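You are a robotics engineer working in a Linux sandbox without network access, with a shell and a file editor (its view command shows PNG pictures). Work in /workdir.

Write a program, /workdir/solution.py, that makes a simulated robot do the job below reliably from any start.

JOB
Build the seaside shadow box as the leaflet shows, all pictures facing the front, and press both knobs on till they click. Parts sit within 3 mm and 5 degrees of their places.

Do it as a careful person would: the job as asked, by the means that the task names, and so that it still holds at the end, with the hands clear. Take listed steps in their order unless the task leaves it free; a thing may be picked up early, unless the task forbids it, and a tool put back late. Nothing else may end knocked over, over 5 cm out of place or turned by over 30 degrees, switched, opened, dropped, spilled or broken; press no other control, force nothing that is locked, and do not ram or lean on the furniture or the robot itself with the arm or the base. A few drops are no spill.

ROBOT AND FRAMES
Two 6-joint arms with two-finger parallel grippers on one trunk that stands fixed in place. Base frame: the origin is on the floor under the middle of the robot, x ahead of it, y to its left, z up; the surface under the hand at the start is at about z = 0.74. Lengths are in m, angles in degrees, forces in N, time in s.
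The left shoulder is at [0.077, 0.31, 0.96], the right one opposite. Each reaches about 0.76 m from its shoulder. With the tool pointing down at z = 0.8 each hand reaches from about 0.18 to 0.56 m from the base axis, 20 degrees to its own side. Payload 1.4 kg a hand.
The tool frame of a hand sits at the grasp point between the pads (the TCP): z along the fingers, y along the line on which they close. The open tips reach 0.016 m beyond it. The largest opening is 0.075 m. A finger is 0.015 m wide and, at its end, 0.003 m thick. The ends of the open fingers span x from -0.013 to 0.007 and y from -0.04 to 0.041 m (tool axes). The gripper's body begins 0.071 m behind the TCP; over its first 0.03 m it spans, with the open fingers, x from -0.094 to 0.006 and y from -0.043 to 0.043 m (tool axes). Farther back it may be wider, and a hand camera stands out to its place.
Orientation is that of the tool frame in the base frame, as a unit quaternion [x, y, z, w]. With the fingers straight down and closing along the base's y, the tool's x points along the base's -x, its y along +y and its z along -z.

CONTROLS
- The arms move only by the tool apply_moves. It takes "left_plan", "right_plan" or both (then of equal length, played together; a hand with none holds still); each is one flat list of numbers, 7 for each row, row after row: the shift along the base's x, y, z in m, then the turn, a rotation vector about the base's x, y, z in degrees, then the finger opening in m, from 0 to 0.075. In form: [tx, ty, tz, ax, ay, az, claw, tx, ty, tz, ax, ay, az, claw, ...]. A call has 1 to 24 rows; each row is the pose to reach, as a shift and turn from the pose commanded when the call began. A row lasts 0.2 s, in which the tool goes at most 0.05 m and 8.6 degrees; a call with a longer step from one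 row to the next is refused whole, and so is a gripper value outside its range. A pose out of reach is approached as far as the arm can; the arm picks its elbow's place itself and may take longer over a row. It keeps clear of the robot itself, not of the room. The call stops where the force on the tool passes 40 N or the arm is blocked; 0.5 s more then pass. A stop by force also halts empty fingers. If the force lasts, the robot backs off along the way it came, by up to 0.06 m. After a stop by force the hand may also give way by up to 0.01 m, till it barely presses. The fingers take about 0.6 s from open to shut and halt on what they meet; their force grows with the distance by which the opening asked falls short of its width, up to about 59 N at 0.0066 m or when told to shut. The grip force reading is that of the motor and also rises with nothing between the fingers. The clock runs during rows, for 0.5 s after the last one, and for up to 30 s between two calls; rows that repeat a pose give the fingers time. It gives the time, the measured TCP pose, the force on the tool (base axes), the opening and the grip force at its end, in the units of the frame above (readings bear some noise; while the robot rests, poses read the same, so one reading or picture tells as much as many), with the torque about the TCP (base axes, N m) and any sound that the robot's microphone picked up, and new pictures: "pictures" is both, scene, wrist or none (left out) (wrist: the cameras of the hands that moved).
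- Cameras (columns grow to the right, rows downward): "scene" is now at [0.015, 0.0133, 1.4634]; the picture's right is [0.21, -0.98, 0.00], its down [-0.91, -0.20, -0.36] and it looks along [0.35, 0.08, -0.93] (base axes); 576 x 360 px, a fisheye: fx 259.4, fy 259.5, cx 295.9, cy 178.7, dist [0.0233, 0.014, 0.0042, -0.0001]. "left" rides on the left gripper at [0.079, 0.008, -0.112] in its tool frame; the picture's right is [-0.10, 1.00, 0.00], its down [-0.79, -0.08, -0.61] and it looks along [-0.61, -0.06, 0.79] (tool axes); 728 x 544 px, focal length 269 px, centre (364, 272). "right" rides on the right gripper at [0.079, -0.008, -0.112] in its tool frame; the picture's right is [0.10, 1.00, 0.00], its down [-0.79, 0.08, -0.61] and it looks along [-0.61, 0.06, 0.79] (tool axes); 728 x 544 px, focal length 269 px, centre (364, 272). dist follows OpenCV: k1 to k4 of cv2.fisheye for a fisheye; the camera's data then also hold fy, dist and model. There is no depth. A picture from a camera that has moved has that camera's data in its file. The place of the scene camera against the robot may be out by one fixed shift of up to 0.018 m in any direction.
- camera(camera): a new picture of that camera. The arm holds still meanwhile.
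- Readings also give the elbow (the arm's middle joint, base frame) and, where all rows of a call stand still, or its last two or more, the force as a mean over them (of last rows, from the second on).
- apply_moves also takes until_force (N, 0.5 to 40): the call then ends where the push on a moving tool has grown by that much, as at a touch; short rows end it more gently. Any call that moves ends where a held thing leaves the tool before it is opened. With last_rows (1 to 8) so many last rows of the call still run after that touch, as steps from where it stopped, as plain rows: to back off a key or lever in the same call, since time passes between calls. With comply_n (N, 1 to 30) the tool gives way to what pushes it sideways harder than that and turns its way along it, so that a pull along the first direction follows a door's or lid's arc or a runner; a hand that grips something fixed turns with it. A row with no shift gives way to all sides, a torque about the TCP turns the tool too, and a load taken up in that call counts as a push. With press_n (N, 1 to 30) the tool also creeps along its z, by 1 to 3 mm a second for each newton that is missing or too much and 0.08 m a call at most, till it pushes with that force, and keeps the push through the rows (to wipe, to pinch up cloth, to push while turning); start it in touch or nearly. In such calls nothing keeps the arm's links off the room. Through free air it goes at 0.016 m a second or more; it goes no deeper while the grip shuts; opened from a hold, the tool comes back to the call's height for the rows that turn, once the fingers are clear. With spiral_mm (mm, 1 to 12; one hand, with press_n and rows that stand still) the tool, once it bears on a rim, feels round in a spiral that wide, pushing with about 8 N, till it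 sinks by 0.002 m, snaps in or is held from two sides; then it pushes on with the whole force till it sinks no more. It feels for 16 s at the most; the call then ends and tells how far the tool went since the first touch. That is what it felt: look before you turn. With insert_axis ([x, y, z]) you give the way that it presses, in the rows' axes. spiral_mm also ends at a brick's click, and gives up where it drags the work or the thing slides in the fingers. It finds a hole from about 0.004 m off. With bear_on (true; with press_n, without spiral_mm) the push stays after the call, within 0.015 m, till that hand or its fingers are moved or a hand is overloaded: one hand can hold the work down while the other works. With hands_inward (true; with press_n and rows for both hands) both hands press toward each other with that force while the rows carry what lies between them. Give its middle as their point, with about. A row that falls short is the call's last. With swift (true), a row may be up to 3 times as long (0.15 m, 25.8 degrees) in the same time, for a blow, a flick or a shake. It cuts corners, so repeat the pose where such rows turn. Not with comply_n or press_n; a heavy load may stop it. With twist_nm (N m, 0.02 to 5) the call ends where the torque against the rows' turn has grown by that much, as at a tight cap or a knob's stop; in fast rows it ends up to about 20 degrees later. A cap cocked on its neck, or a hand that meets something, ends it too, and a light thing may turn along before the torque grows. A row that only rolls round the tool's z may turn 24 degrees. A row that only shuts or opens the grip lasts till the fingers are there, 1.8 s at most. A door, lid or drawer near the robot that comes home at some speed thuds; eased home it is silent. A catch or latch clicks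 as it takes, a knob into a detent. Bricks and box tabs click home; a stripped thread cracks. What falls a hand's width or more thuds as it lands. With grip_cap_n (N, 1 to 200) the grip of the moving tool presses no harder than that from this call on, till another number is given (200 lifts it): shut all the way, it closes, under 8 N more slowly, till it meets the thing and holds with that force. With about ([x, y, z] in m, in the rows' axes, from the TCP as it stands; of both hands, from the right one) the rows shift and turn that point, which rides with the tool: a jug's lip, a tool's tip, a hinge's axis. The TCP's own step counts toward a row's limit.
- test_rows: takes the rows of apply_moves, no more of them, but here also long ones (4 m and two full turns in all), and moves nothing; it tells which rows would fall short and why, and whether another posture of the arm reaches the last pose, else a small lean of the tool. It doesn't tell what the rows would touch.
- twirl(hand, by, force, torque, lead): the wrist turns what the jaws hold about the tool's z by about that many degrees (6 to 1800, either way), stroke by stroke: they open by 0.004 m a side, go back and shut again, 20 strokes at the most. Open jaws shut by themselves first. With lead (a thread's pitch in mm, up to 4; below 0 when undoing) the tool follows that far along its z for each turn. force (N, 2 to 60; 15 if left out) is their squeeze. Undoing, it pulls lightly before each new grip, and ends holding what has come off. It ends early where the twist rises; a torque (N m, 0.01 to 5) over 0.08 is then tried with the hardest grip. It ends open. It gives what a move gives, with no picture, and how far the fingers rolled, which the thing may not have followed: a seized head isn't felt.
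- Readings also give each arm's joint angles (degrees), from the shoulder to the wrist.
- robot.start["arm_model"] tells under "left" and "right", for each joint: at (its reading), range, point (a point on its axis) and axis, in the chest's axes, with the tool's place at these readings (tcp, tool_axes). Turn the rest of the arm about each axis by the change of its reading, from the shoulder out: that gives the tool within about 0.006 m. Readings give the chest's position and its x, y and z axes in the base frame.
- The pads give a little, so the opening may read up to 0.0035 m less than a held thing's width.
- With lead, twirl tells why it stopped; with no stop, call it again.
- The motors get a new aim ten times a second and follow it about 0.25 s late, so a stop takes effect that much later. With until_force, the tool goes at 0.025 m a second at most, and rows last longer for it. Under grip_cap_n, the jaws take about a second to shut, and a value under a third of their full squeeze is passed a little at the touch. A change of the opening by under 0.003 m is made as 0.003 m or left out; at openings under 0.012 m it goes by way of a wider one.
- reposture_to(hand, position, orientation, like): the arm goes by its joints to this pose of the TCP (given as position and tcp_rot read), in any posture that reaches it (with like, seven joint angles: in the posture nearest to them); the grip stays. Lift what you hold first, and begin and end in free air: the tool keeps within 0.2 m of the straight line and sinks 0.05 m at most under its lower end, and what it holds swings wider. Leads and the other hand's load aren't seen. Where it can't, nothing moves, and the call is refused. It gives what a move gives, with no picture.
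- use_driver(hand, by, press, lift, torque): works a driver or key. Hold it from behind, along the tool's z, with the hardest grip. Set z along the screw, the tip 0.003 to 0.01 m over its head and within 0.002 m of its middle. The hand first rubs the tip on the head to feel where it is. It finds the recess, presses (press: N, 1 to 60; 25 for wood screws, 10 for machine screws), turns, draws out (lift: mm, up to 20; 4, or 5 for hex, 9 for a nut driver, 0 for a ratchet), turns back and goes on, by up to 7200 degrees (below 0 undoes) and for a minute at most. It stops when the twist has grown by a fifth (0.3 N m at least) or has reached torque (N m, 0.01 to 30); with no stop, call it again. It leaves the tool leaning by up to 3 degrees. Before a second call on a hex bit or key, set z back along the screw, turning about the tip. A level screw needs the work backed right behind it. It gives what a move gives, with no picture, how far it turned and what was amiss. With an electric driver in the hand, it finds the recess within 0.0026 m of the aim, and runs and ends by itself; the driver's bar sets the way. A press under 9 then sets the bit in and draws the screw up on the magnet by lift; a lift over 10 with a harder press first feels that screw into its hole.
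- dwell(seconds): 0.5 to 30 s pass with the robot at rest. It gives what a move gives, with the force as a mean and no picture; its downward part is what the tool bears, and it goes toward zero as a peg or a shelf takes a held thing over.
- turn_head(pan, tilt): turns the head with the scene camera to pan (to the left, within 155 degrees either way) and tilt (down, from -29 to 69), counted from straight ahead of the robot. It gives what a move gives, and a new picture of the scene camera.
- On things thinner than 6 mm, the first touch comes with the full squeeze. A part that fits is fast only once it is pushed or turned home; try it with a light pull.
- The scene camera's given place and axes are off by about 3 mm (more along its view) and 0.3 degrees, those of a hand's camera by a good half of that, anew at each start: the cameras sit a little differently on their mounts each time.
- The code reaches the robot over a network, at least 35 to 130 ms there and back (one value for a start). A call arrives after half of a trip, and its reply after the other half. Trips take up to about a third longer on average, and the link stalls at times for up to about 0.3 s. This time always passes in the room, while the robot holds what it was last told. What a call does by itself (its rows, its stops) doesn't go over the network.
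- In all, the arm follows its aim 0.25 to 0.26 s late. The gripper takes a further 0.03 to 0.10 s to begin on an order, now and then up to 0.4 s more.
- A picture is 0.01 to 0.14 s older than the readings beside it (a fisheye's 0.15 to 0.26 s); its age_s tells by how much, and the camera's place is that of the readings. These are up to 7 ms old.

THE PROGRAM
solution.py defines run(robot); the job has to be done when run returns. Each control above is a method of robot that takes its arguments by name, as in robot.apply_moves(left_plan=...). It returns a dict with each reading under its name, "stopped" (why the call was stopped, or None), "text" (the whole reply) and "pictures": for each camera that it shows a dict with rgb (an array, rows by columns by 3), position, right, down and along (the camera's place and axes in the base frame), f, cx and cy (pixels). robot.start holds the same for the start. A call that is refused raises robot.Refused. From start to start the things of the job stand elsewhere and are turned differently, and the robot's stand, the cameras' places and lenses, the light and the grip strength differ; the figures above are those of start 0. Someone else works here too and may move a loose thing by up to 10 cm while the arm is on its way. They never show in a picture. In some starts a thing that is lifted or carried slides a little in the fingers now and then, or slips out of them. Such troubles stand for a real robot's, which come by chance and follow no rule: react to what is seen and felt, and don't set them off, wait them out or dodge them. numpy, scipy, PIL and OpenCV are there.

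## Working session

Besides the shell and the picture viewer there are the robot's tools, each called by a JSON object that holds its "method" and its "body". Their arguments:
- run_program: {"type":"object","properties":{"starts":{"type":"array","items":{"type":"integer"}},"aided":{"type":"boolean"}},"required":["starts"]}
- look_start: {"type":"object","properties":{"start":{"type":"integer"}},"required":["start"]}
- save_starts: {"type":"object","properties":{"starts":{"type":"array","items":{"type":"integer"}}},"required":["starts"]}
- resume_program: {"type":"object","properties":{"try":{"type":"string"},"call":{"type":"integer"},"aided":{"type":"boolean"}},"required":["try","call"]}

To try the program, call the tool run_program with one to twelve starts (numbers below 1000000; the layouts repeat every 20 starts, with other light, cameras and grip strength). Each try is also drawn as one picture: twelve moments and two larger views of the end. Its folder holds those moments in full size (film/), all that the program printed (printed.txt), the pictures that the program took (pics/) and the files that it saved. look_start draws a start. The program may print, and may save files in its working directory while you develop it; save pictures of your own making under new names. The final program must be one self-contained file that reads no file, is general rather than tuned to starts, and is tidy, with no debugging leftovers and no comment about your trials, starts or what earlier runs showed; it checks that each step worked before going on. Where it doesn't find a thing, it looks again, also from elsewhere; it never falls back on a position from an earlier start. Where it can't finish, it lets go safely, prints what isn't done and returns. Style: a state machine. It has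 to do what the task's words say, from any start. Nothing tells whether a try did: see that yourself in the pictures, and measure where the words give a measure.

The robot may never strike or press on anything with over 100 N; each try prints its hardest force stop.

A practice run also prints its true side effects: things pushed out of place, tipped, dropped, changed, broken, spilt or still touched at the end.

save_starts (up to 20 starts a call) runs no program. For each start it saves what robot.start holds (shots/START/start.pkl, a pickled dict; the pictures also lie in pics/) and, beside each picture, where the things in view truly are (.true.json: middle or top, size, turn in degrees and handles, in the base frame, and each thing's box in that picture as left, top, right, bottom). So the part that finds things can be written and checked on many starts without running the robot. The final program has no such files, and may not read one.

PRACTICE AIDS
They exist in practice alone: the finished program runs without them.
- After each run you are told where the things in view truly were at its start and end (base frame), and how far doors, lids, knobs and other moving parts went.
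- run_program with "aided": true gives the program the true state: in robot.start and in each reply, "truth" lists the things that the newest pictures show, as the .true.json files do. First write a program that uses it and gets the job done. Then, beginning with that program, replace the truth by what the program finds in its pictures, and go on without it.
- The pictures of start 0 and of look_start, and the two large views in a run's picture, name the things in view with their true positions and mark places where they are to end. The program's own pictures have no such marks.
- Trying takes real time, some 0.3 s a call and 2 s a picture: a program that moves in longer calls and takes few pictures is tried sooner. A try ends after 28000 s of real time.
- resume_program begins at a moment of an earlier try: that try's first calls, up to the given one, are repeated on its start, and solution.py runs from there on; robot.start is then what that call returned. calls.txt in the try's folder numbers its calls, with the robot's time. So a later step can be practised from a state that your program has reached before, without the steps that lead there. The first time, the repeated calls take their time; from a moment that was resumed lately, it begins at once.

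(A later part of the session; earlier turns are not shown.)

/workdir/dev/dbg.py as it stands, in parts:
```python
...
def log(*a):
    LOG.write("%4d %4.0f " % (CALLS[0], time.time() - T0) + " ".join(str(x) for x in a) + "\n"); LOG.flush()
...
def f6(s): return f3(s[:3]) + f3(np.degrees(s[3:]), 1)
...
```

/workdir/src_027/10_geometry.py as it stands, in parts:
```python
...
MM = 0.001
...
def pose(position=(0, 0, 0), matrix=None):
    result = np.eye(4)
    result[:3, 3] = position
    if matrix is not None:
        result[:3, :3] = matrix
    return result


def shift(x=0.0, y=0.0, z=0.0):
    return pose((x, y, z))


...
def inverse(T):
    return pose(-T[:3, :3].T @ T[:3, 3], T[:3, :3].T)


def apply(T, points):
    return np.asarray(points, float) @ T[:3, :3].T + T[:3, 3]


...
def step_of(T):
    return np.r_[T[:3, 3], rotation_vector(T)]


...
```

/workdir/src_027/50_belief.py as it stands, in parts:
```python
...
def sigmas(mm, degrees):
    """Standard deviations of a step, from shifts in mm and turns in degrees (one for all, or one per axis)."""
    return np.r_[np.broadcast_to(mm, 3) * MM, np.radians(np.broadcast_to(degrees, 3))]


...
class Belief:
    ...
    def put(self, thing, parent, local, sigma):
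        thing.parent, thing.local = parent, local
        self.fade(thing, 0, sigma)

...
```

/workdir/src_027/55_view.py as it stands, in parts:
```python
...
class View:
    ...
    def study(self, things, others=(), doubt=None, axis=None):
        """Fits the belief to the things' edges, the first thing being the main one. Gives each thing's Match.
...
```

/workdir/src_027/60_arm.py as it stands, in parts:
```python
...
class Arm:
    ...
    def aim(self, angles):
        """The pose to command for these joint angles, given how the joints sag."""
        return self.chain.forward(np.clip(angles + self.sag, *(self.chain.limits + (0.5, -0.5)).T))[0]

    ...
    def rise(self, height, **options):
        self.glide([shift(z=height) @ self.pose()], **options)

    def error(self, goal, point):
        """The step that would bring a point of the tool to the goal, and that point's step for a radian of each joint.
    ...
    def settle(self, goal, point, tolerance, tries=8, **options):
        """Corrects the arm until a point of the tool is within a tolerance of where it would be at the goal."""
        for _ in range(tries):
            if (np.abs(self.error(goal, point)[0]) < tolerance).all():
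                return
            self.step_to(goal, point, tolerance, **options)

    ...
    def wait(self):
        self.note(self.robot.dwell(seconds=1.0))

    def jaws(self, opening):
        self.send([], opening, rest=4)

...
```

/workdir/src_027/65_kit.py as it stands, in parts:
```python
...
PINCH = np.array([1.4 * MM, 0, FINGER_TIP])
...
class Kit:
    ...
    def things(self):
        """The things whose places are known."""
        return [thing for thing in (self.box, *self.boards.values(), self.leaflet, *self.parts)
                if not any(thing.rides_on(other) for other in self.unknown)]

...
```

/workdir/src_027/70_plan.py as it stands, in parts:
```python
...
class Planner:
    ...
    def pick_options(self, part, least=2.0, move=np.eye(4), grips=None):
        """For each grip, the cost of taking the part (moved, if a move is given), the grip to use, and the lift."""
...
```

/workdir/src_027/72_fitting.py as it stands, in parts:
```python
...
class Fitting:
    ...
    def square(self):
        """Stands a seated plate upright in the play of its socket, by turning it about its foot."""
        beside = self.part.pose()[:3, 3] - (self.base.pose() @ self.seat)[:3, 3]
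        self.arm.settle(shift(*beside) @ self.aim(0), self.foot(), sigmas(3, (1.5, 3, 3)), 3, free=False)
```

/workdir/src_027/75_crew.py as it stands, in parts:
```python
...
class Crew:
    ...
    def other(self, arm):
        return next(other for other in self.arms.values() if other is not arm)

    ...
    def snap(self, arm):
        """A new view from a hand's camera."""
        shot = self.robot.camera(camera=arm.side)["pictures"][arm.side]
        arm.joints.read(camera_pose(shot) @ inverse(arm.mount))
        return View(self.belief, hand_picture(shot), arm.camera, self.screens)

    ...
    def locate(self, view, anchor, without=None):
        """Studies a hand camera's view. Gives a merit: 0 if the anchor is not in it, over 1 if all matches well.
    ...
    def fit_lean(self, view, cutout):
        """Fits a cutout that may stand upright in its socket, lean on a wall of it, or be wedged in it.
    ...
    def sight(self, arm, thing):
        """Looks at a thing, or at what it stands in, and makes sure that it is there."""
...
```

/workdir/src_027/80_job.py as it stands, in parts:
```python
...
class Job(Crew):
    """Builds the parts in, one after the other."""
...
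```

```bash
cd /workdir && for d in runs/027_start*; do echo "== $d"; awk '/STATE release big wheel/{on=1} /STATE inspect big wheel/{if(on)n=3; on=0} {if(on && !/STATE/) print substr($0,1,125); else if(n>0 && /spot big/){print substr($0,1,135);n=0}}' $d/log.txt | grep -v "look#" ; done | cut -c1-140 | head -190
```

```text
== runs/027_start40
 276  923   settle 0 (0.0 0.0 0.0)(0.3 0.2 -0.2) -> (0.0 0.0 0.0)(0.3 0.2 -0.2)
 277  926   jaws 6.1 (-2.1 -0.4 0.2)(-0.1 -0.1 0.0) F(-0.6 0.7 -0.0) T(0.00 -0.04 0.01)
 280  930   settle 2 (2.0 -0.8 0.2)(0.3 0.2 -0.2) -> (-0.2 0.1 -0.3)(0.7 -0.1 1.5)
 281  931   jaws 28.1 (-0.1 0.8 -0.2)(-0.2 -0.1 0.1) F(0.7 -1.2 0.1) T(-0.01 0.02 0.03)
 282  935   glide (1.3 2.1 2.9)(0.3 0.0 -0.0) w28.1 F(-0.6 0.0 -1.3) T(0.00 0.02 0.00)
 283  937     spot big wheel 500:0.98 d1.7 (0.1 -0.1 -0.1)(-0.2 0.0 -0.0) err(1 -7 -1) y0.2 t0/0 => (0.1 -0.1 -0.1)(-0.2 0.0 -0.0)
== runs/027_start42
 282  826   settle 0 (0.0 0.0 0.0)(-0.2 -0.2 -0.1) -> (0.0 0.0 0.0)(-0.2 -0.2 -0.1)
 283  829   jaws 6.3 (-0.1 0.1 -0.3)(-0.0 -0.1 -0.0) F(-1.7 2.2 -0.1) T(-0.04 -0.02 -0.01)
 285  831   settle 1 (-0.3 0.8 -0.8)(-0.1 -0.2 -0.1) -> (-0.6 0.4 -1.7)(-0.2 -0.1 0.5)
 286  833   jaws 28.3 (-0.1 0.2 -0.0)(-0.1 0.0 0.2) F(-0.7 1.1 -0.2) T(-0.01 -0.08 0.01)
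 287  837   glide (-1.6 1.1 -0.6)(0.0 -0.1 -0.1) w28.3 F(0.3 0.7 -0.7) T(0.00 0.01 -0.01)
 288  839     spot big wheel 500:0.99 d1.8 (-0.2 -0.1 -0.2)(0.3 0.0 0.0) err(3 -4 -1) y-0.1 t0/0 => (-0.2 -0.0 -0.1)(0.3 0.0 0.0)
== runs/027_start43
 296  820   settle 0 (0.0 0.0 0.0)(-0.3 -0.3 -0.2) -> (0.0 0.0 0.0)(-0.3 -0.3 -0.2)
 297  822   jaws 6.2 (-0.6 -1.2 -0.2)(0.2 -0.3 0.0) F(0.1 -0.1 -0.1) T(-0.05 0.00 0.00)
 299  825   settle 1 (-0.9 0.7 -0.1)(-0.2 0.0 -0.2) -> (-1.1 0.0 -0.3)(-0.3 0.0 0.5)
 300  827   jaws 28.3 (-0.1 0.2 -0.0)(-0.1 -0.1 0.2) F(-0.7 1.1 -0.1) T(0.00 -0.02 0.00)
 301  830   glide (-0.5 -0.7 0.1)(0.0 -0.0 0.1) w28.3 F(-0.3 -0.4 -2.2) T(-0.03 0.02 -0.02)
 302  832     spot big wheel 500:0.98 d1.6 (-0.2 -0.1 -0.0)(0.4 -0.0 -0.1) err(1 -0 -1) y-0.1 t0/0 => (-0.1 -0.1 -0.0)(0.4 -0.0 -0.1)
== runs/027_start44
 298  944   settle 0 (0.0 0.0 0.0)(0.2 -0.1 -0.3) -> (0.0 0.0 0.0)(0.2 -0.1 -0.3)
 299  947   jaws 6.2 (-1.6 0.3 0.2)(0.0 0.1 0.1) F(-0.1 0.5 -0.2) T(0.02 -0.01 0.01)
 300  948   settle 0 (0.1 0.1 -0.4)(0.2 -0.1 -0.2) -> (0.1 0.1 -0.4)(0.2 -0.1 -0.2)
 301  949   jaws 28.2 (-1.1 0.7 0.3)(0.0 0.1 0.0) F(-0.4 0.3 -0.0) T(-0.03 -0.01 0.01)
 302  953   glide (0.1 0.7 0.5)(-0.1 0.1 0.2) w28.2 F(0.7 0.1 -1.3) T(-0.03 0.01 0.00)
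 303  955     spot big wheel 305:0.99 d1.3 (0.0 -0.1 -0.4)(-0.2 -0.0 0.1) err(1 -2 -1) y0.1 t0/0 => (0.0 -0.1 -0.2)(-0.2 -0.0 0.1)
== runs/027_start45
 290  912   settle 0 (0.0 0.0 0.0)(-0.4 1.1 -0.2) -> (0.0 0.0 0.0)(-0.4 1.1 -0.2)
 291  913   jaws 5.9 (-0.5 -0.5 -2.1)(0.2 0.1 -0.0) F(-2.0 2.4 -0.2) T(0.00 -0.02 0.01)
 293  916   settle 1 (-0.0 1.5 -2.3)(-0.3 1.1 -0.2) -> (1.7 -0.2 -0.0)(-0.5 -0.3 0.4)
 294  917   jaws 28.1 (-0.0 -0.1 -0.0)(0.1 -0.1 0.0) F(-1.9 1.4 0.5) T(0.01 -0.01 -0.01)
 295  921   glide (0.3 0.1 1.2)(0.0 -0.1 0.1) w28.1 F(-2.9 3.3 -1.2) T(-0.01 -0.04 0.00)
 296  923     spot big wheel 242:0.54 d1.9 (-0.1 0.1 -0.2)(-0.8 0.4 -0.1) err(2 -4 -1) y-0.2 t1/1 => (-0.1 0.1 -0.1)(-0.8 0.4 -0.1)
== runs/027_start46
 290  887   settle 0 (0.0 0.0 0.0)(-0.3 0.1 -0.0) -> (0.0 0.0 0.0)(-0.3 0.1 -0.0)
 291  889   jaws 6.0 (-0.9 -0.6 -0.1)(-0.1 -0.3 -0.0) F(1.1 -1.2 0.5) T(0.00 0.03 0.02)
 294  894   settle 2 (-1.4 0.7 -1.0)(-0.2 0.4 -0.0) -> (-2.7 0.2 0.2)(-0.7 0.8 1.4)
 295  896   jaws 28.2 (0.3 0.5 -0.5)(-0.1 0.2 -0.1) F(-1.4 1.8 -0.3) T(-0.03 -0.01 -0.02)
 296  900   glide (0.6 -0.4 -2.2)(0.1 0.1 0.2) w28.2 F(-2.7 3.3 -1.1) T(-0.01 0.00 -0.04)
 297  902     spot big wheel 500:0.98 d2.0 (0.1 -0.1 -0.1)(-1.7 -0.0 0.1) err(-1 3 -0) y0.4 t2/2 => (0.1 -0.1 0.3)(-1.7 -0.0 0.1)
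 307  921    down (-0.4 0.3 0.5)(-0.2 -0.2 -0.1) F(-1.9 2.9 -0.3) T(-0.03 0.03 -0.04)
 307  921   settle 1 (0.0 0.0 0.0)(1.8 -0.1 -0.3) -> (0.5 -0.0 0.1)(0.2 0.2 0.1)
 308  922   jaws 5.7 (-0.1 0.1 -0.1)(0.0 0.0 -0.0) F(-1.7 2.4 0.0) T(-0.04 -0.02 0.01)
 309  923   settle 0 (0.3 -0.4 -0.9)(0.3 0.3 0.1) -> (0.3 -0.4 -0.9)(0.3 0.3 0.1)
 310  926   jaws 27.9 (-0.4 -0.1 -0.1)(-0.2 0.0 -0.3) F(-2.3 3.0 -0.1) T(-0.03 -0.03 -0.05)
 311  927   glide (-1.1 -0.2 -0.6)(0.1 0.2 -0.1) w27.9 F(0.1 0.1 -0.8) T(-0.03 -0.02 0.04)
 312  929     spot big wheel 286:0.76 d2.5 (0.2 0.1 -0.4)(0.2 0.2 0.3) err(-1 3 -1) y0.4 t0/0 => (0.2 0.1 -0.0)(0.2 0.2 0.3)
== runs/027_start47
 294  954   settle 0 (0.0 0.0 0.0)(0.3 0.2 -0.2) -> (0.0 0.0 0.0)(0.3 0.2 -0.2)
 295  956   jaws 6.1 (-0.5 -1.7 0.3)(-0.1 -0.2 0.0) F(0.6 -1.6 -0.4) T(0.02 0.02 0.00)
 298  960   settle 2 (0.7 -1.1 1.3)(0.2 0.3 -0.2) -> (-0.0 -0.1 -0.2)(0.2 0.4 -0.4)
 299  962   jaws 28.2 (0.1 0.1 0.4)(-0.1 0.1 -0.0) F(1.2 -1.6 -0.4) T(0.01 -0.01 0.01)
 300  966   glide (1.1 -0.2 1.3)(0.2 -0.1 -0.0) w28.2 F(0.1 0.9 -1.4) T(-0.01 -0.06 0.01)
 301  968     spot big wheel 500:0.96 d2.0 (0.1 -0.2 -0.1)(1.7 0.1 -0.1) err(-2 -1 -1) y0.4 t2/2 => (0.1 -0.1 -0.1)(1.7 0.1 -0.1)
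 386 1157    down (0.3 0.8 0.5)(0.2 0.0 0.0) F(2.6 -3.3 0.4) T(0.03 0.03 0.02)
 386 1157   settle 1 (0.0 0.0 0.0)(2.8 -0.3 0.0) -> (-0.3 1.1 -0.9)(0.2 0.0 -0.0)
 387 1159   jaws 5.8 (0.1 -0.0 0.0)(-0.0 0.1 -0.0) F(0.7 -1.5 -0.2) T(0.00 0.03 0.01)
 390 1164   settle 2 (0.9 -0.9 -0.0)(0.1 -0.2 0.0) -> (-0.6 -0.4 -1.5)(0.1 0.0 -0.4)
 391 1165   jaws 27.8 (0.1 0.9 -0.7)(-0.1 -0.0 0.4) F(-0.4 0.5 -0.3) T(-0.02 -0.01 -0.05)
 392 1167   glide (0.2 -1.8 -0.1)(-0.3 0.1 -0.1) w27.8 F(0.1 0.7 -1.5) T(-0.04 -0.02 0.00)
 393 1168     spot big wheel 186:1.00 d2.4 (0.0 -0.0 -0.0)(2.3 -0.0 -0.2) err(-2 -2 -1) y0.2 t2/2 => (0.0 -0.0 -0.0)(2.3 -0.0 -0.2)
 404 1187    down (-1.0 0.8 0.2)(0.3 0.3 0.1) F(2.2 -3.7 -0.2) T(0.05 0.01 -0.04)
 404 1187   settle 1 (0.0 0.0 0.0)(3.0 -0.0 -0.1) -> (-1.3 1.0 -0.7)(0.3 0.3 -0.1)
 405 1189   jaws 6.1 (0.8 1.4 -1.1)(-0.5 -0.0 -0.1) F(1.6 -2.7 -0.9) T(0.02 0.06 0.01)
 407 1192   settle 1 (0.5 -2.7 -0.9)(-0.3 0.2 -0.2) -> (0.5 0.1 -0.1)(-0.2 -0.7 -2.2)
 408 1194   jaws 28.2 (0.0 0.0 0.0)(-0.0 0.0 0.0) F(-0.7 1.6 0.4) T(-0.04 0.03 0.00)
 409 1195   glide (-0.1 -1.6 -0.4)(-0.3 0.1 0.0) w28.2 F(-0.4 -0.4 -2.4) T(0.00 0.01 0.03)
 410 1197     spot big wheel 316:0.72 d2.4 (0.1 -0.1 0.1)(-2.6 -0.1 0.3) err(-2 -2 -1) y0.7 t3/3 => (0.1 -0.1 0.1)(-2.6 -0.1 0.3)
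 424 1218    down (0.5 1.8 -0.2)(0.2 -0.1 -0.2) F(-2.6 1.6 0.8) T(0.01 -0.01 -0.03)
 424 1218   settle 1 (0.0 0.0 0.0)(-2.6 -0.5 -0.2) -> (-0.3 2.6 -0.1)(0.2 -0.1 0.2)
 425 1220   jaws 6.1 (-0.3 0.4 0.2)(0.0 -0.1 0.0) F(-1.6 2.4 0.1) T(0.03 -0.02 -0.04)
 428 1224   settle 2 (0.1 -1.0 0.7)(0.1 -0.2 0.2) -> (-1.1 -0.5 -0.7)(0.0 0.2 0.1)
 429 1226   jaws 28.2 (0.1 -0.0 0.3)(0.0 -0.5 -0.1) F(0.3 -0.9 -0.1) T(0.02 -0.05 0.02)
 430 1227   glide (-0.4 0.0 1.8)(0.1 -0.0 0.1) w28.2 F(-0.1 -0.2 -1.2) T(-0.04 0.00 0.01)
 431 1229     spot big wheel 230:0.90 d2.4 (-0.1 -0.0 -0.9)(1.9 -0.7 -0.3) err(-2 -2 -2) y0.1 t2/2 => (-0.1 -0.0 -0.9)(1.9 -0.7 -0.3)
== runs/027_start49
 278  893   settle 0 (0.0 0.0 0.0)(0.1 0.4 0.1) -> (0.0 0.0 0.0)(0.1 0.4 0.1)
 279  895   jaws 6.2 (0.1 -1.0 0.2)(-0.0 0.1 0.0) F(0.6 -0.4 -0.1) T(-0.01 0.01 0.00)
 280  896   settle 0 (0.4 -0.3 -0.4)(0.1 0.4 0.1) -> (0.4 -0.3 -0.4)(0.1 0.4 0.1)
 281  898   jaws 28.1 (0.0 -1.0 0.4)(-0.0 0.1 0.0) F(0.2 -0.1 0.2) T(0.04 0.02 0.00)
 282  902   glide (0.0 -0.1 -0.3)(0.1 -0.2 0.2) w28.1 F(-2.9 1.1 -1.5) T(0.00 0.01 0.01)
 283  903     spot big wheel 293:0.84 d2.3 (-0.0 0.2 0.2)(1.6 0.5 -0.1) err(-1 2 -0) y-0.4 t2/2 => (-0.1 0.2 0.3)(1.6 0.5 -0.1)
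 415 1257    down (0.6 0.3 0.8)(0.3 -0.4 -0.1) F(-2.0 2.0 -0.4) T(0.00 -0.02 0.01)
 415 1257   settle 1 (0.0 0.0 0.0)(1.9 -0.4 -0.0) -> (0.5 0.2 -0.8)(0.3 -0.4 0.1)
 416 1260   jaws 6.0 (-0.1 -0.0 0.2)(-0.2 0.1 -0.0) F(-2.6 2.3 -0.2) T(-0.01 -0.04 -0.03)
 420 1266   settle 3 (-0.3 -0.7 -0.8)(0.3 -0.3 -0.1) -> (-0.2 -0.3 1.7)(0.5 -0.4 1.1)
 421 1267   jaws 15.9 (0.1 0.9 0.3)(-0.2 -0.1 0.3) F(0.1 -0.2 -0.2) T(-0.02 0.00 -0.02)
 422 1269   glide (-0.5 -2.2 2.0)(-0.5 -0.0 -0.1) w15.9 F(-0.5 -0.7 -1.2) T(-0.03 -0.03 0.01)
 423 1271     spot big wheel 277:0.97 d2.4 (0.0 0.1 -0.3)(2.0 -0.6 0.5) err(-1 2 -1) y0.0 t2/2 => (0.0 0.1 -0.3)(2.0 -0.6 0.5)
== runs/027_start50
 277  812   settle 0 (0.0 0.0 0.0)(0.1 -0.2 -0.2) -> (0.0 0.0 0.0)(0.1 -0.2 -0.2)
 278  814   jaws 6.3 (-0.7 -0.3 -0.2)(0.0 0.0 -0.0) F(1.2 -1.5 0.3) T(0.03 0.01 0.02)
 279  816   settle 0 (0.2 -0.4 0.2)(0.1 -0.2 -0.2) -> (0.2 -0.4 0.2)(0.1 -0.2 -0.2)
 280  818   jaws 28.1 (1.2 0.2 0.9)(-0.2 0.2 -0.1) F(0.9 -0.9 -0.1) T(-0.02 0.01 0.01)
 281  822   glide (0.5 -1.1 3.3)(-0.3 -0.3 -0.1) w28.1 F(-2.1 2.1 -1.6) T(-0.03 -0.01 -0.04)
 282  824     spot big wheel 500:0.94 d1.7 (-0.1 -0.0 -0.4)(4.1 -0.2 -0.2) err(6 -6 -1) y0.3 t4/5 => (-0.1 -0.0 -0.4)(4.1 -0.2 -0.2)
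 292  845    down (0.1 -0.1 1.1)(-0.2 -0.6 -0.0) F(2.8 -2.8 -1.7) T(0.04 0.00 0.00)
 292  845   settle 1 (0.0 0.0 0.0)(-5.5 -0.4 0.1) -> (-0.7 0.6 -1.0)(0.2 0.6 0.0)
 293  847   jaws 5.9 (0.0 0.3 0.0)(-0.1 0.0 0.2) F(0.9 -1.4 -0.3) T(0.01 -0.02 0.04)
 295  849   settle 1 (1.5 -0.6 -0.8)(-0.1 0.7 0.4) -> (1.6 0.4 0.4)(0.2 0.7 -0.3)
 296  850   jaws 27.9 (0.7 0.9 -0.1)(-0.3 0.2 -0.1) F(-0.7 0.8 -0.3) T(-0.01 0.02 -0.04)
 297  851   glide (0.4 -0.5 2.3)(-0.2 -0.4 0.1) w27.9 F(0.3 -0.2 -1.7) T(0.01 -0.04 -0.01)
 298  853     spot big wheel 288:0.79 d2.5 (-0.1 0.1 -0.7)(-0.0 0.3 -0.1) err(6 -5 -1) y0.3 t0/0 => (-0.1 0.1 -0.6)(-0.0 0.3 -0.1)
== runs/027_start55
 337 1024   settle 0 (0.0 0.0 0.0)(0.2 -0.1 0.1) -> (0.0 0.0 0.0)(0.2 -0.1 0.1)
 338 1027   jaws 6.1 (-1.1 -1.9 0.3)(0.0 0.2 0.1) F(0.5 -0.4 0.0) T(0.00 -0.01 -0.03)
 342 1033   settle 3 (0.6 -0.7 0.7)(0.2 -0.1 0.1) -> (0.7 0.9 0.9)(0.4 -0.4 1.5)
 343 1034   jaws 28.1 (-0.8 1.9 -0.0)(-0.4 -0.1 -0.1) F(0.8 -1.0 0.1) T(-0.01 -0.01 0.02)
 344 1038   glide (-0.5 -0.6 -3.5)(-0.3 0.2 0.2) w28.1 F(-1.1 1.7 -1.9) T(-0.05 -0.01 -0.02)
 345 1039     spot big wheel 376:0.98 d1.5 (0.0 -0.0 -0.4)(1.6 0.1 -0.2) err(1 -5 -1) y-0.1 t1/2 => (0.0 -0.0 -0.4)(1.6 0.1 -0.2)
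 386 1129    down (0.1 0.3 -0.2)(-0.0 0.4 0.1) F(1.8 -2.8 0.4) T(0.06 0.03 0.03)
 386 1129   settle 1 (0.0 0.0 0.0)(2.1 -0.4 0.0) -> (-0.5 0.5 -0.1)(-0.0 0.4 -0.1)
 387 1130   jaws 5.7 (0.2 -0.8 -0.1)(0.2 0.1 -0.0) F(-0.1 -0.3 -1.0) T(-0.01 0.02 0.02)
 388 1132   settle 0 (1.3 0.0 -0.0)(0.2 0.4 0.0) -> (1.3 0.0 -0.0)(0.2 0.4 0.0)
 389 1133   jaws 27.7 (-1.3 0.4 0.1)(-0.6 -0.1 0.0) F(1.8 -2.7 -0.4) T(0.04 0.03 0.01)
 390 1135   glide (0.6 1.0 -0.1)(-0.1 0.0 -0.0) w27.7 F(0.0 0.1 -2.1) T(0.00 0.00 0.02)
 391 1136     spot big wheel 271:0.92 d2.4 (-0.0 0.0 -0.9)(0.0 -0.4 -0.1) err(0 -5 -2) y-0.2 t0/0 => (-0.0 0.0 -0.9)(0.0 -0.4 -0.1)
== runs/027_start58
 239  732   settle 0 (0.0 0.0 0.0)(-0.4 -0.5 0.1) -> (0.0 0.0 0.0)(-0.4 -0.5 0.1)
 240  735   jaws 6.3 (0.2 0.3 0.4)(0.1 0.1 -0.1) F(-0.5 0.5 -0.4) T(-0.02 0.02 0.01)
 243  740   settle 2 (-0.8 0.6 -0.2)(-0.4 -0.5 0.1) -> (-1.0 0.1 0.2)(-0.3 -0.4 0.1)
 244  741   jaws 28.3 (-0.7 -0.2 0.0)(-0.0 -0.1 -0.2) F(1.1 -0.7 -0.3) T(0.01 0.05 -0.05)
 245  746   glide (-0.5 1.0 -2.0)(0.1 0.2 0.3) w28.3 F(1.3 -1.1 -0.9) T(-0.01 -0.01 -0.04)
 246  747     spot big wheel 500:0.96 d1.8 (0.0 -0.0 -0.1)(-1.5 -0.0 -0.0) err(3 1 -1) y-0.3 t1/2 => (0.0 -0.0 0.0)(-1.5 -0.0 -0.0)
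 426 1246    down (0.4 0.7 0.6)(0.2 -0.4 0.1) F(4.5 -5.1 -1.2) T(0.03 -0.01 0.05)
 426 1246   settle 1 (0.0 0.0 0.0)(-4.8 -0.6 0.1) -> (-1.0 -0.3 0.2)(-0.2 0.4 -0.1)
 427 1247   jaws 5.8 (0.3 0.2 0.1)(-0.0 -0.0 0.0) F(2.4 -2.3 -0.3) T(0.02 -0.01 -0.02)
 428 1248   settle 0 (1.3 0.0 -0.7)(-0.4 0.2 0.2) -> (1.3 0.0 -0.7)(-0.4 0.2 0.2)
 429 1250   jaws 12.9 (0.1 0.4 0.4)(0.0 0.0 -0.1) F(2.4 -2.1 -0.1) T(0.02 -0.04 0.03)
 430 1252   glide (-0.2 -0.4 0.4)(-0.2 -0.4 -0.0) w12.9 F(-0.7 0.8 -1.3) T(-0.02 0.01 0.01)
 431 1254     spot big wheel 207:0.95 d2.4 (-0.1 -0.0 -1.0)(-0.1 0.2 -0.4) err(3 2 -1) y0.3 t0/0 => (-0.1 -0.0 -0.6)(-0.1 0.2 -0.4)
== runs/027_start59
 339  983   settle 0 (-0.0 -0.0 0.0)(0.6 -0.0 -0.5) -> (-0.0 -0.0 0.0)(0.6 -0.0 -0.5)
 340  985   jaws 6.1 (-0.2 -1.3 -0.0)(-0.0 -0.0 0.2) F(-0.8 0.3 -0.3) T(-0.03 -0.06 0.01)
 344  990   settle 3 (-0.6 -0.8 0.1)(0.6 0.0 -0.5) -> (-1.1 0.4 -0.4)(0.5 0.1 -0.7)
 345  992   jaws 28.1 (-0.2 -0.1 -0.1)(-0.1 0.1 0.1) F(-0.1 0.1 -0.5) T(0.01 0.02 0.03)
 346  996   glide (0.1 -0.4 -2.2)(0.2 0.4 -0.0) w28.1 F(-2.5 1.5 -0.9) T(-0.01 -0.04 0.01)
 347  997     spot big wheel 482:1.00 d1.8 (0.1 -0.1 -0.4)(-2.0 -0.2 0.2) err(1 -3 -1) y-0.0 t2/2 => (0.1 -0.1 -0.4)(-2.0 -0.2 0.2)
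 468 1300   settle 0 (0.0 0.0 0.0)(1.5 -0.3 -0.5) -> (0.0 0.0 0.0)(1.5 -0.3 -0.5)
 469 1303   jaws 6.1 (0.2 -1.5 0.2)(-0.0 -0.0 -0.0) F(-0.3 0.3 -0.1) T(-0.05 -0.02 0.01)
 472 1306   settle 2 (-0.2 -3.1 -0.6)(1.5 -0.3 -0.5) -> (0.2 0.2 0.2)(2.5 -0.3 0.7)
 473 1308   jaws 27.9 (0.3 -0.0 0.0)(0.2 0.0 0.3) F(-2.3 1.4 -0.1) T(-0.02 -0.02 0.04)
 474 1309   glide (-0.1 -0.8 -2.0)(0.0 0.2 0.1) w27.9 F(-0.9 2.0 -1.0) T(-0.07 -0.01 -0.02)
 475 1311     spot big wheel 191:0.95 d2.4 (0.0 0.0 -0.3)(-4.6 0.0 -0.2) err(1 -3 -1) y-0.3 t4/5 => (0.0 0.0 0.0)(-4.6 0.0 -0.2)
 486 1329    down (0.8 -1.1 0.6)(-0.3 -0.6 0.1) F(2.5 -1.6 -0.8) T(-0.02 0.00 -0.04)
 486 1329   settle 1 (-0.0 -0.0 0.0)(5.1 -0.0 -0.6) -> (-0.5 1.2 -1.0)(0.3 0.6 -0.1)
 487 1331   jaws 5.9 (0.5 0.1 -0.0)(-0.0 0.2 -0.3) F(2.1 -1.2 -0.4) T(0.00 0.07 -0.02)
 489 1334   settle 1 (1.6 -1.4 -0.1)(0.4 0.5 -0.5) -> (-0.4 -0.2 -2.0)(0.8 1.4 -0.4)
 490 1335   jaws 27.7 (-1.4 1.2 -1.2)(-0.2 0.0 0.0) F(-2.6 1.4 -0.3) T(-0.03 0.02 0.03)
 491 1337   glide (-1.0 -0.8 -0.4)(-0.1 0.1 0.0) w27.7 F(0.2 -0.6 -0.9) T(0.01 -0.01 -0.04)
 492 1338     spot big wheel 237:0.89 d2.5 (-0.0 0.1 0.0)(-2.5 0.0 -0.0) err(1 -3 -0) y-0.2 t2/3 => (0.0 0.0 -0.0)(-2.5 0.0 -0.0)
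 502 1356    down (0.5 1.1 1.0)(0.0 -0.1 0.2) F(3.9 -3.3 -0.1) T(-0.01 0.02 -0.02)
 502 1356   settle 1 (0.0 0.0 0.0)(2.3 -0.2 -0.9) -> (-1.1 -0.1 -0.6)(-0.0 0.1 -0.2)
 503 1358   jaws 5.9 (-0.1 -0.2 -0.4)(-0.1 -0.2 0.1) F(3.4 -2.8 -0.1) T(0.02 0.11 -0.01)
 505 1361   settle 1 (0.3 -1.7 -1.0)(0.0 0.2 -0.1) -> (-0.2 0.3 -0.7)(0.3 0.5 -0.9)
 506 1362   jaws 27.7 (-0.1 0.2 -0.2)(-0.0 -0.0 -0.1) F(-1.8 1.9 -0.5) T(0.00 0.00 -0.02)
 507 1364   glide (-0.6 -0.6 0.8)(-0.2 0.2 0.0) w27.7 F(-0.3 0.0 -1.0) T(0.04 -0.03 0.00)
 508 1365     spot big wheel 269:0.57 d2.4 (-0.1 0.2 -0.6)(0.1 0.3 0.2) err(0 -2 -0) y0.1 t0/0 => (-0.1 0.2 -0.4)(0.1 0.3 0.2)
```

```bash
cd /workdir && cat dev/mkres.py build.sh; grep -n "STATE release big wheel" runs/027_start50/log.txt; sed -n 1,3p runs/027_start50/calls.txt; sed -n 274,284p runs/027_start50/calls.txt | cut -c1-200; ls runs/027_start50 | head
```

```text
"""usage: mkres.py RUN CALL [STATE] : writes /tmp/res.py that resumes from the state logged at that call"""
import sys,pickle,glob,base64,json
d=glob.glob(f'/workdir/runs/*{sys.argv[1]}')[-1];S=pickle.load(open(d+'/snaps.pkl','rb'))
s=[s for s in S['states'] if s['call']==int(sys.argv[2])];print([x['state'] for x in s]);s=s[-1]
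if len(sys.argv)>3: s['state']=sys.argv[3]
s['start']=dict(S['start'],pictures={c:json.load(open(f'{d}/pics/000_{c}.json')) for c in('left','right')})
open('/tmp/res.py','w').write('RESUME = %r\n'%base64.b64encode(pickle.dumps(s)).decode())
#!/bin/bash
# usage: build.sh [extra dev files]
cd /workdir; cat src/*.py "$@" > solution.py; python3 -m py_compile solution.py && wc -l solution.py
367: 277  812 STATE release big wheel 
393: 291  842 STATE release big wheel 
1 4.2 s apply_moves
2 9.3 s apply_moves
3 10.1 s apply_moves
274 515.8 s apply_moves
275 517.2 s apply_moves
276 517.3 s camera
277 517.8 s camera
278 519.7 s apply_moves
279 519.8 s camera
280 521.8 s apply_moves
281 526.6 s apply_moves
282 526.6 s camera
283 527.2 s camera
284 530.5 s apply_moves
calls.txt
film
film.png
log.txt
pics
printed.txt
snaps.pkl
solution.py
```

```bash
cd /workdir && cat > /tmp/exp1.py <<'E'

CYCLE = [0]
def tt(j, tag):
    arm = j.fitting.arm
    j.snap(arm)
    t = [t for t in TRUTH["now"] if "wheel" in t["name"]]
    log("  TILT", tag, t[0]["tilt"] if t else None, t[0]["centre"] if t else None, "hand", f6(arm.error(REF[0], PINCH)[0]), "w%.1f" % (arm.width * 1000))
REF = [None]
def release(self):
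    fitting = self.fitting
    arm, part = fitting.arm, fitting.part
    log("STATE release exp", CYCLE[0])
    lift = self.lift
    fitting.square()
    REF[0] = arm.pose()
    tt(self, "held")
    arm.jaws(part.thickness + self.CAGE)
    tt(self, "cage")
    arm.wait()
    tt(self, "cage+1s")
    arm.jaws(0.028)
    tt(self, "open")
    arm.wait()
    tt(self, "open+1s")
    self.belief.put(part, fitting.base, fitting.seat, sigmas((0.5, 0.5, 1.5), (1.5, 1, 0.7)))
    arm.rise(0.01, pace=0.006)
    tt(self, "up10")
    arm.rise(lift - 0.01, pace=0.006)
    tt(self, "up")
    view = self.sight(arm, self.kit.box)
    self.fit_lean(view, part)
    CYCLE[0] += 1
    if CYCLE[0] >= 8: raise KeyboardInterrupt
    self.part = part
    cost, self.grip, self.lift = min(self.plan.pick_options(self.part, grips=self.part.crowns), key=by_first)
    return self.pick
Job.release = release
E
python3 dev/mkres.py 027_start50 277 release && ./build.sh dev/dbg.py /tmp/res.py /tmp/exp1.py
```

```text
['release']
2885 solution.py
```

{"method": "resume_program", "body": {"try": "027_start50", "call": 277, "aided": true}}

```text
start 50: the program ran to its end; ended at 672 s after 173 calls; force stops 0; side effects: none; picture: runs/028_start50/film.png
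truly, at the start (base frame, m): shadow box frame middle [0.469, -0.101, 0.8], turned 57.0 degrees; surf cutout middle [0.373, 0.266, 0.76], turned -89.0 degrees; beach hut cutout middle [0.375, 0.119, 0.77], turned -89.0 degrees; boat cutout middle [0.43, 0.119, 0.778], turned -89.0 degrees; wave cutout middle [0.428, 0.266, 0.765], turned -89.0 degrees; pier cutout middle [0.488, 0.28, 0.778], turned -89.0 degrees; lighthouse cutout middle [0.49, 0.11, 0.791], turned -89.0 degrees; big wheel cutout middle [0.489, 0.19, 0.791], turned -89.0 degrees; striped side panel middle [0.563, 0.272, 0.792], turned -89.0 degrees; striped side panel middle [0.565, 0.14, 0.792], turned -89.0 degrees; sky panel middle [0.575, -0.397, 0.792], turned -89.0 degrees; clear pane middle [0.52, -0.399, 0.792], turned -89.0 degrees; top frame middle [0.4, -0.326, 0.761], turned 77.0 degrees; corner knob middle [0.379, -0.537, 0.756], turned -89.0 degrees; corner knob middle [0.488, -0.516, 0.756], turned 39.0 degrees; panel board middle [0.461, -0.43, 0.75], turned -89.0 degrees
truly, at the end (base frame, m): shadow box frame middle [0.368, -0.057, 0.8], turned -2.0 degrees; surf cutout middle [0.367, -0.092, 0.766], turned -2.0 degrees; beach hut cutout middle [0.332, -0.072, 0.776], turned -2.0 degrees; boat cutout middle [0.406, -0.075, 0.784], turned -2.0 degrees; wave cutout middle [0.368, -0.055, 0.771], turned -2.0 degrees; pier cutout middle [0.337, -0.036, 0.784], turned -2.0 degrees; lighthouse cutout middle [0.417, -0.037, 0.797], turned -2.0 degrees; big wheel cutout middle [0.374, -0.018, 0.797], turned -2.0 degrees; striped side panel middle [0.563, 0.272, 0.792], turned -89.0 degrees; striped side panel middle [0.565, 0.14, 0.792], turned -89.0 degrees; sky panel middle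 [0.575, -0.397, 0.792], turned -89.0 degrees; clear pane middle [0.52, -0.399, 0.792], turned -89.0 degrees; top frame middle [0.4, -0.326, 0.761], turned 77.0 degrees; panel board middle [0.461, -0.43, 0.75], turned -89.0 degrees; cutout board middle [0.479, 0.205, 0.75], turned -89.0 degrees; shadow box leaflet middle [0.802, -0.159, 0.873], turned -91.0 degrees
left: 8 real 846 s
```

```bash
cd /workdir && grep -E "TILT|lean|STATE release|settle" runs/028_start50/log.txt | cut -c1-150 | grep -v "settle 0" | head -130
```

```text
 277  612 STATE release exp 0
 278  612   TILT held 0 [0.373, -0.02, 0.797] hand (-0.2 0.2 0.1)(0.0 0.0 -0.0) w3.2
 280  614   TILT cage 0 [0.373, -0.02, 0.797] hand (-0.4 -0.1 0.1)(0.0 0.0 -0.0) w6.3
 282  616   TILT cage+1s 0 [0.373, -0.02, 0.797] hand (-0.3 -0.1 0.1)(-0.0 -0.0 -0.0) w6.3
 284  619   TILT open 0 [0.373, -0.02, 0.797] hand (-0.1 0.1 0.2)(-0.0 -0.0 -0.0) w28.1
 286  620   TILT open+1s 0 [0.373, -0.02, 0.797] hand (0.0 0.1 0.2)(-0.0 -0.0 -0.0) w28.1
 288  622   TILT up10 0 [0.373, -0.02, 0.797] hand (1.8 -3.0 -6.1)(-0.4 -0.5 -0.1) w28.1
 290  625   TILT up 0 [0.373, -0.02, 0.797] hand (2.0 -2.9 -36.9)(-0.2 -0.3 -0.1) w28.1
 291  626     lean big wheel (-0.1 0.0 -0.0)(0.0 -0.0 0.2) err(6 -6 -1) y0.6 t0/0
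 291  626 STATE pick big wheel x0 lean-15 yaw180
 296  633   settle 1 (0.1 -0.8 -1.7)(-0.1 -0.1 0.0) -> (-0.2 -0.1 -1.1)(-0.1 -0.2 -0.0)
 299  638 STATE release exp 1
 300  640   TILT held 0 [0.373, -0.02, 0.797] hand (0.0 -0.0 0.0)(0.0 -0.0 -0.0) w2.9
 302  642   TILT cage 0 [0.373, -0.02, 0.797] hand (-0.1 -0.0 -0.0)(0.0 0.0 -0.0) w5.9
 304  644   TILT cage+1s 0 [0.373, -0.02, 0.797] hand (-0.1 -0.0 -0.0)(0.0 0.0 -0.0) w5.9
 306  647   TILT open 0 [0.373, -0.02, 0.797] hand (-0.1 -0.0 -0.1)(0.0 0.0 -0.0) w27.9
 308  649   TILT open+1s 0 [0.373, -0.02, 0.797] hand (-0.1 0.0 -0.1)(0.0 0.0 -0.0) w27.9
 310  651   TILT up10 0 [0.373, -0.02, 0.797] hand (0.1 -0.8 -9.3)(0.0 -0.0 -0.0) w27.9
 312  653   TILT up 0 [0.373, -0.02, 0.797] hand (1.3 -1.0 -27.2)(0.1 -0.0 0.0) w27.9
 313  654     lean big wheel (-0.1 0.0 -0.0)(-0.0 -0.0 0.1) err(6 -5 -1) y0.5 t0/0
 313  654 STATE pick big wheel x0 lean-15 yaw180
 319  663   settle 2 (-0.5 0.0 -3.0)(0.1 0.1 -0.0) -> (0.1 -0.6 0.6)(-0.1 -0.3 -0.2)
 322  667 STATE release exp 2
 323  669   TILT held 0 [0.373, -0.02, 0.797] hand (0.1 0.0 0.0)(0.0 -0.0 0.0) w2.9
 325  671   TILT cage 0 [0.373, -0.02, 0.797] hand (0.2 -0.5 0.0)(-0.1 -0.1 -0.0) w5.9
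 327  673   TILT cage+1s 0 [0.373, -0.02, 0.797] hand (0.2 -0.3 -0.0)(-0.0 -0.1 -0.0) w5.9
 329  676   TILT open 0 [0.373, -0.02, 0.797] hand (-0.1 0.1 -0.1)(-0.0 0.1 -0.0) w27.9
 331  678   TILT open+1s 0 [0.373, -0.02, 0.797] hand (-0.1 -0.0 -0.1)(-0.0 0.1 -0.0) w27.9
 333  680   TILT up10 0 [0.373, -0.02, 0.797] hand (0.0 -0.9 -8.8)(-0.1 -0.0 -0.1) w27.9
 335  683   TILT up 0 [0.373, -0.02, 0.797] hand (-0.2 -1.3 -26.3)(0.1 0.2 -0.1) w27.9
 336  684     lean big wheel (-0.0 0.0 -0.0)(-0.0 0.0 0.1) err(6 -5 -1) y0.4 t0/0
 336  684 STATE pick big wheel x0 lean-15 yaw180
 341  691   settle 1 (-0.1 -0.4 -2.8)(0.1 0.2 -0.1) -> (-0.4 -0.4 1.5)(-0.1 -0.2 -0.0)
 344  696 STATE release exp 3
 345  697   TILT held 0 [0.374, -0.02, 0.797] hand (-0.3 -0.4 -0.1)(0.0 0.0 -0.0) w2.9
 347  700   TILT cage 0 [0.374, -0.02, 0.797] hand (-0.3 -0.8 -0.5)(-0.0 -0.1 -0.1) w5.9
 349  703   TILT cage+1s 0 [0.374, -0.02, 0.797] hand (-0.4 -0.7 -0.5)(-0.0 -0.1 -0.1) w5.9
 351  705   TILT open 0 [0.374, -0.02, 0.797] hand (-0.6 -0.2 -0.6)(-0.0 0.1 -0.1) w27.9
 353  707   TILT open+1s 0 [0.374, -0.02, 0.797] hand (-0.6 -0.3 -0.6)(-0.0 0.1 -0.1) w27.9
 355  709   TILT up10 0 [0.374, -0.02, 0.797] hand (-0.4 0.5 -9.8)(-0.1 -0.0 0.0) w27.9
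 357  711   TILT up 0 [0.374, -0.02, 0.797] hand (-0.2 0.2 -27.8)(-0.1 -0.0 0.1) w27.9
 358  712     lean big wheel (0.0 0.0 0.0)(0.0 0.0 0.0) err(5 -5 -1) y0.4 t0/0
 358  712 STATE pick big wheel x0 lean-15 yaw180
 363  721   settle 1 (-0.1 -0.5 -3.5)(0.0 0.1 -0.0) -> (-0.4 0.4 -0.7)(0.1 0.0 -0.0)
 366  727 STATE release exp 4
 367  728   TILT held 0 [0.374, -0.019, 0.797] hand (-0.2 -0.3 0.2)(-0.0 -0.0 -0.0) w2.9
 369  731   TILT cage 0 [0.374, -0.02, 0.797] hand (-0.2 -0.3 0.2)(-0.0 -0.0 -0.0) w5.9
 371  733   TILT cage+1s 0 [0.374, -0.02, 0.797] hand (-0.2 -0.3 0.2)(-0.0 -0.0 -0.0) w5.9
 373  735   TILT open 0 [0.374, -0.02, 0.797] hand (-0.2 -0.2 0.1)(-0.0 -0.0 -0.0) w27.9
 375  737   TILT open+1s 0 [0.374, -0.02, 0.797] hand (-0.2 -0.2 0.1)(-0.0 -0.0 -0.0) w27.9
 377  740   TILT up10 0 [0.374, -0.02, 0.797] hand (0.6 -1.5 -8.8)(-0.1 -0.0 -0.0) w27.9
 379  742   TILT up 0 [0.374, -0.02, 0.797] hand (1.0 -1.8 -27.5)(0.0 0.1 -0.0) w27.9
 380  743     lean big wheel (0.0 0.0 -0.0)(0.0 0.0 0.0) err(5 -5 -1) y0.4 t0/0
 380  743 STATE pick big wheel x0 lean-15 yaw180
 386  752   settle 2 (-0.5 -1.3 -1.5)(-0.3 0.3 -0.0) -> (-0.8 0.5 -0.5)(0.0 0.1 -0.0)
 389  758 STATE release exp 5
 390  760   TILT held 0 [0.374, -0.02, 0.797] hand (0.0 0.0 0.0)(0.0 -0.0 0.0) w2.9
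 392  763   TILT cage 0 [0.374, -0.019, 0.797] hand (0.1 0.1 -0.1)(0.0 0.0 0.0) w5.9
 394  766   TILT cage+1s 0 [0.374, -0.019, 0.797] hand (0.1 0.2 -0.1)(0.0 0.0 0.0) w5.9
 396  768   TILT open 5 [0.374, -0.023, 0.797] hand (0.2 0.3 -0.1)(0.0 0.0 0.0) w27.9
 398  771   TILT open+1s 5 [0.374, -0.023, 0.797] hand (0.1 0.3 -0.1)(0.0 0.0 0.0) w27.9
 400  773   TILT up10 5 [0.374, -0.023, 0.797] hand (0.5 0.1 -10.9)(-0.0 -0.0 0.0) w27.9
 402  775   TILT up 5 [0.374, -0.023, 0.797] hand (1.0 -1.2 -28.3)(-0.1 -0.2 -0.0) w27.9
 403  776     lean big wheel (0.0 0.1 0.0)(4.9 0.0 -0.1) err(5 -6 -1) y0.3 t5/5
 403  776 STATE pick big wheel x0 lean-15 yaw180
 409  785   settle 2 (-0.5 -0.4 -3.2)(0.3 0.1 0.0) -> (-0.4 -0.5 -1.3)(0.2 -0.2 -0.0)
 412  791 STATE release exp 6
 413  794   settle 1 (0.0 0.0 0.0)(-4.7 -0.1 -0.0) -> (0.0 0.5 -0.8)(-0.0 0.3 0.1)
 414  795   TILT held 0 [0.373, -0.02, 0.798] hand (0.2 -0.4 0.2)(-0.0 0.0 0.0) w2.9
 416  798   TILT cage 0 [0.373, -0.02, 0.797] hand (1.2 -1.4 0.2)(-0.1 0.0 -0.0) w5.9
 418  801   TILT cage+1s 0 [0.373, -0.02, 0.797] hand (1.2 -1.4 0.1)(-0.1 0.0 -0.0) w5.9
 420  803   TILT open 3 [0.373, -0.018, 0.797] hand (1.5 -1.3 0.1)(-0.1 0.0 0.0) w27.9
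 422  805   TILT open+1s 3 [0.373, -0.018, 0.797] hand (1.5 -1.4 0.1)(-0.1 0.1 0.0) w27.9
 424  807   TILT up10 3 [0.373, -0.018, 0.797] hand (2.2 -1.6 -8.8)(-0.1 0.1 0.1) w27.9
 426  809   TILT up 3 [0.373, -0.018, 0.797] hand (1.8 -1.4 -26.5)(-0.1 0.2 0.1) w27.9
 427  810     lean big wheel (-0.0 -0.0 -0.0)(-2.9 -0.0 0.1) err(6 -5 -1) y0.5 t3/3
 427  810 STATE pick big wheel x0 lean0 yaw180
 432  820   settle 1 (1.1 -0.0 -2.6)(0.1 0.0 -0.1) -> (-0.2 0.5 -0.1)(-0.1 0.4 -0.0)
 435  826 STATE release exp 7
 436  829   settle 1 (0.0 0.0 0.0)(2.5 -0.5 -0.2) -> (0.3 1.3 -0.6)(0.6 0.1 0.0)
 437  830   TILT held 1 [0.373, -0.019, 0.798] hand (0.2 -0.4 -0.0)(-0.0 -0.0 -0.1) w2.9
 439  833   TILT cage 0 [0.374, -0.02, 0.797] hand (0.9 -0.2 1.0)(-0.6 -0.2 0.1) w6.1
 441  835   TILT cage+1s 0 [0.374, -0.02, 0.797] hand (0.9 -0.2 1.0)(-0.6 -0.2 0.1) w6.1
 443  837   TILT open 2 [0.374, -0.018, 0.797] hand (0.6 -0.2 1.0)(-0.5 -0.2 0.0) w28.1
 445  840   TILT open+1s 2 [0.374, -0.018, 0.797] hand (0.6 -0.2 1.0)(-0.5 -0.2 0.0) w28.1
 447  842   TILT up10 2 [0.374, -0.018, 0.797] hand (1.5 -1.3 -6.7)(-0.8 -0.5 0.0) w28.1
 449  845   TILT up 2 [0.374, -0.018, 0.797] hand (0.1 -0.4 -31.9)(-0.2 -0.0 0.0) w28.1
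 450  846     lean big wheel (0.0 0.0 0.0)(-1.5 0.0 -0.1) err(5 -6 -1) y0.3 t2/2
```

```bash
cd /workdir && cat > /tmp/exp2.py <<'E'

def tt(j, tag):
    arm, part = j.fitting.arm, j.fitting.part
    view = j.snap(j.other(arm))
    t = [t for t in TRUTH["now"] if "wheel" in t["name"]]
    j.locate(view, j.kit.box, part)
    j.belief.put(part, j.kit.box, part.local, sigmas((0.3, 0.3, 0.2), (2, 0.2, 0.7)))
    m = view.study([part], [x for x in j.kit.things() if x is not part], 0)[part]
    if m.share < 0.8: m = j.fit_lean(view, part) or m
    log("  TILT", tag, t[0]["tilt"] if t else None, t[0]["centre"] if t else None, "seen %.2f" % m.share, f6(step_of(inverse(part.seat) @ part.local)), "fingers y %.1f" % (1000 * apply(inverse(j.kit.box.pose() @ part.seat) @ arm.pose(), PINCH)[1]), "w%.1f" % (arm.width * 1000))
    return np.degrees(step_of(inverse(part.seat) @ part.local)[3])
def release(self):
    fitting = self.fitting
    arm, part = fitting.arm, fitting.part
    fitting.square()
    home = inverse(self.kit.box.pose()) @ fitting.aim(0)
    self.belief.put(part, fitting.base, fitting.seat, sigmas((0.5, 0.5, 1.5), (1.5, 1, 0.7)))
    tt(self, "held")
    arm.jaws(part.thickness + self.CAGE)
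    tt(self, "cage")
    arm.jaws(0.012)
    tt(self, "open")
    def go(y):
        arm.settle(self.kit.box.pose() @ shift(y=y * MM) @ home, PINCH, sigmas((3, 0.35, 3), 3), 1)
    for side in (1, -1, 1, -1):
        for d in (0, 0.5, 1.0, 1.5, 2, 2.5, 3, 3.5):
            go(side * (3.5 + d)); tt(self, "pushed %+.1f" % (side * d))
            go(side * 1.5); lean = tt(self, "      back")
            if lean * side < -1.2: break
    raise KeyboardInterrupt
Job.release = release
E
./build.sh dev/dbg.py /tmp/res.py /tmp/exp2.py
```

```text
2879 solution.py
```

{"method": "resume_program", "body": {"try": "027_start50", "call": 277, "aided": true}}

```text
start 50: the program ran to its end; ended at 537 s after 25 calls; force stops 0; side effects: none; picture: runs/029_start50/film.png
truly, at the start (base frame, m): shadow box frame middle [0.469, -0.101, 0.8], turned 57.0 degrees; surf cutout middle [0.373, 0.266, 0.76], turned -89.0 degrees; beach hut cutout middle [0.375, 0.119, 0.77], turned -89.0 degrees; boat cutout middle [0.43, 0.119, 0.778], turned -89.0 degrees; wave cutout middle [0.428, 0.266, 0.765], turned -89.0 degrees; pier cutout middle [0.488, 0.28, 0.778], turned -89.0 degrees; lighthouse cutout middle [0.49, 0.11, 0.791], turned -89.0 degrees; big wheel cutout middle [0.489, 0.19, 0.791], turned -89.0 degrees; striped side panel middle [0.563, 0.272, 0.792], turned -89.0 degrees; striped side panel middle [0.565, 0.14, 0.792], turned -89.0 degrees; sky panel middle [0.575, -0.397, 0.792], turned -89.0 degrees; clear pane middle [0.52, -0.399, 0.792], turned -89.0 degrees; top frame middle [0.4, -0.326, 0.761], turned 77.0 degrees; corner knob middle [0.379, -0.537, 0.756], turned -89.0 degrees; corner knob middle [0.488, -0.516, 0.756], turned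 39.0 degrees; panel board middle [0.461, -0.43, 0.75], turned -89.0 degrees
truly, at the end (base frame, m): shadow box frame middle [0.368, -0.057, 0.8], turned -2.0 degrees; surf cutout middle [0.367, -0.093, 0.766], turned -2.0 degrees; beach hut cutout middle [0.332, -0.072, 0.776], turned -2.0 degrees; boat cutout middle [0.406, -0.075, 0.784], turned -2.0 degrees; wave cutout middle [0.368, -0.056, 0.771], turned -2.0 degrees; pier cutout middle [0.337, -0.036, 0.784], turned -2.0 degrees; lighthouse cutout middle [0.417, -0.037, 0.797], turned -2.0 degrees; big wheel cutout middle [0.373, -0.021, 0.797], turned -2.0 degrees; striped side panel middle [0.563, 0.272, 0.792], turned -89.0 degrees; striped side panel middle [0.565, 0.14, 0.792], turned -89.0 degrees; sky panel middle [0.575, -0.397, 0.792], turned -89.0 degrees; clear pane middle [0.52, -0.399, 0.792], turned -89.0 degrees; top frame middle [0.4, -0.326, 0.761], turned 77.0 degrees; cutout board middle [0.479, 0.205, 0.75], turned -89.0 degrees; panel board middle [0.461, -0.43, 0.75], turned -89.0 degrees; shadow box leaflet middle [0.802, -0.159, 0.873], turned -91.0 degrees
left: 8 real 35 s
```

```bash
cd /workdir && grep -E "TILT|Trace|Error" $(ls -d runs/0*_start50 | tail -1)/log.txt | cut -c1-150
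```

```text
 278    2   TILT held 0 [0.373, -0.02, 0.797] seen 0.90 (-0.0 0.0 0.0)(-0.2 0.0 -0.0) fingers y 0.2 w3.2
 280    5   TILT cage 0 [0.373, -0.02, 0.797] seen 0.91 (-0.1 0.0 0.0)(-0.1 -0.0 0.0) fingers y -0.1 w6.3
 282    8   TILT open 0 [0.373, -0.02, 0.797] seen 0.91 (-0.1 0.0 -0.0)(-0.1 -0.0 0.1) fingers y 0.5 w12.2
 284   10   TILT pushed +0.0 0 [0.373, -0.02, 0.797] seen 0.91 (-0.1 0.0 -0.0)(0.0 -0.0 0.1) fingers y 3.4 w12.2
 286   13   TILT       back 0 [0.373, -0.02, 0.797] seen 0.90 (-0.1 -0.0 -0.0)(-0.2 0.0 0.1) fingers y 1.9 w12.2
 288   16   TILT pushed +0.5 2 [0.373, -0.018, 0.797] seen 0.93 (-0.1 0.0 -0.0)(-2.0 0.1 0.1) fingers y 5.1 w12.2
 290   19   TILT       back 2 [0.373, -0.018, 0.797] seen 0.92 (-0.2 -0.0 -0.0)(-2.1 0.1 0.1) fingers y 0.8 w12.2
 292   22   TILT pushed +0.0 2 [0.373, -0.021, 0.797] seen 0.90 (-0.2 -0.0 -0.0)(1.4 0.0 0.1) fingers y -2.9 w12.2
 294   24   TILT       back 2 [0.373, -0.021, 0.797] seen 0.90 (-0.2 -0.0 -0.1)(1.7 0.1 0.1) fingers y -1.0 w12.2
 296   27   TILT pushed +0.0 0 [0.373, -0.02, 0.797] seen 0.90 (-0.2 -0.0 -0.1)(-0.0 0.1 0.0) fingers y 3.7 w12.2
 298   30   TILT       back 2 [0.373, -0.018, 0.797] seen 0.93 (-0.2 -0.0 -0.1)(-2.1 0.1 0.0) fingers y 1.1 w12.2
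 300   33   TILT pushed +0.0 2 [0.373, -0.021, 0.797] seen 0.91 (-0.2 -0.0 -0.1)(1.2 0.1 0.1) fingers y -3.5 w12.2
 302   35   TILT       back 2 [0.373, -0.021, 0.797] seen 0.92 (-0.2 -0.0 -0.1)(1.5 0.0 0.0) fingers y -1.1 w12.2
```

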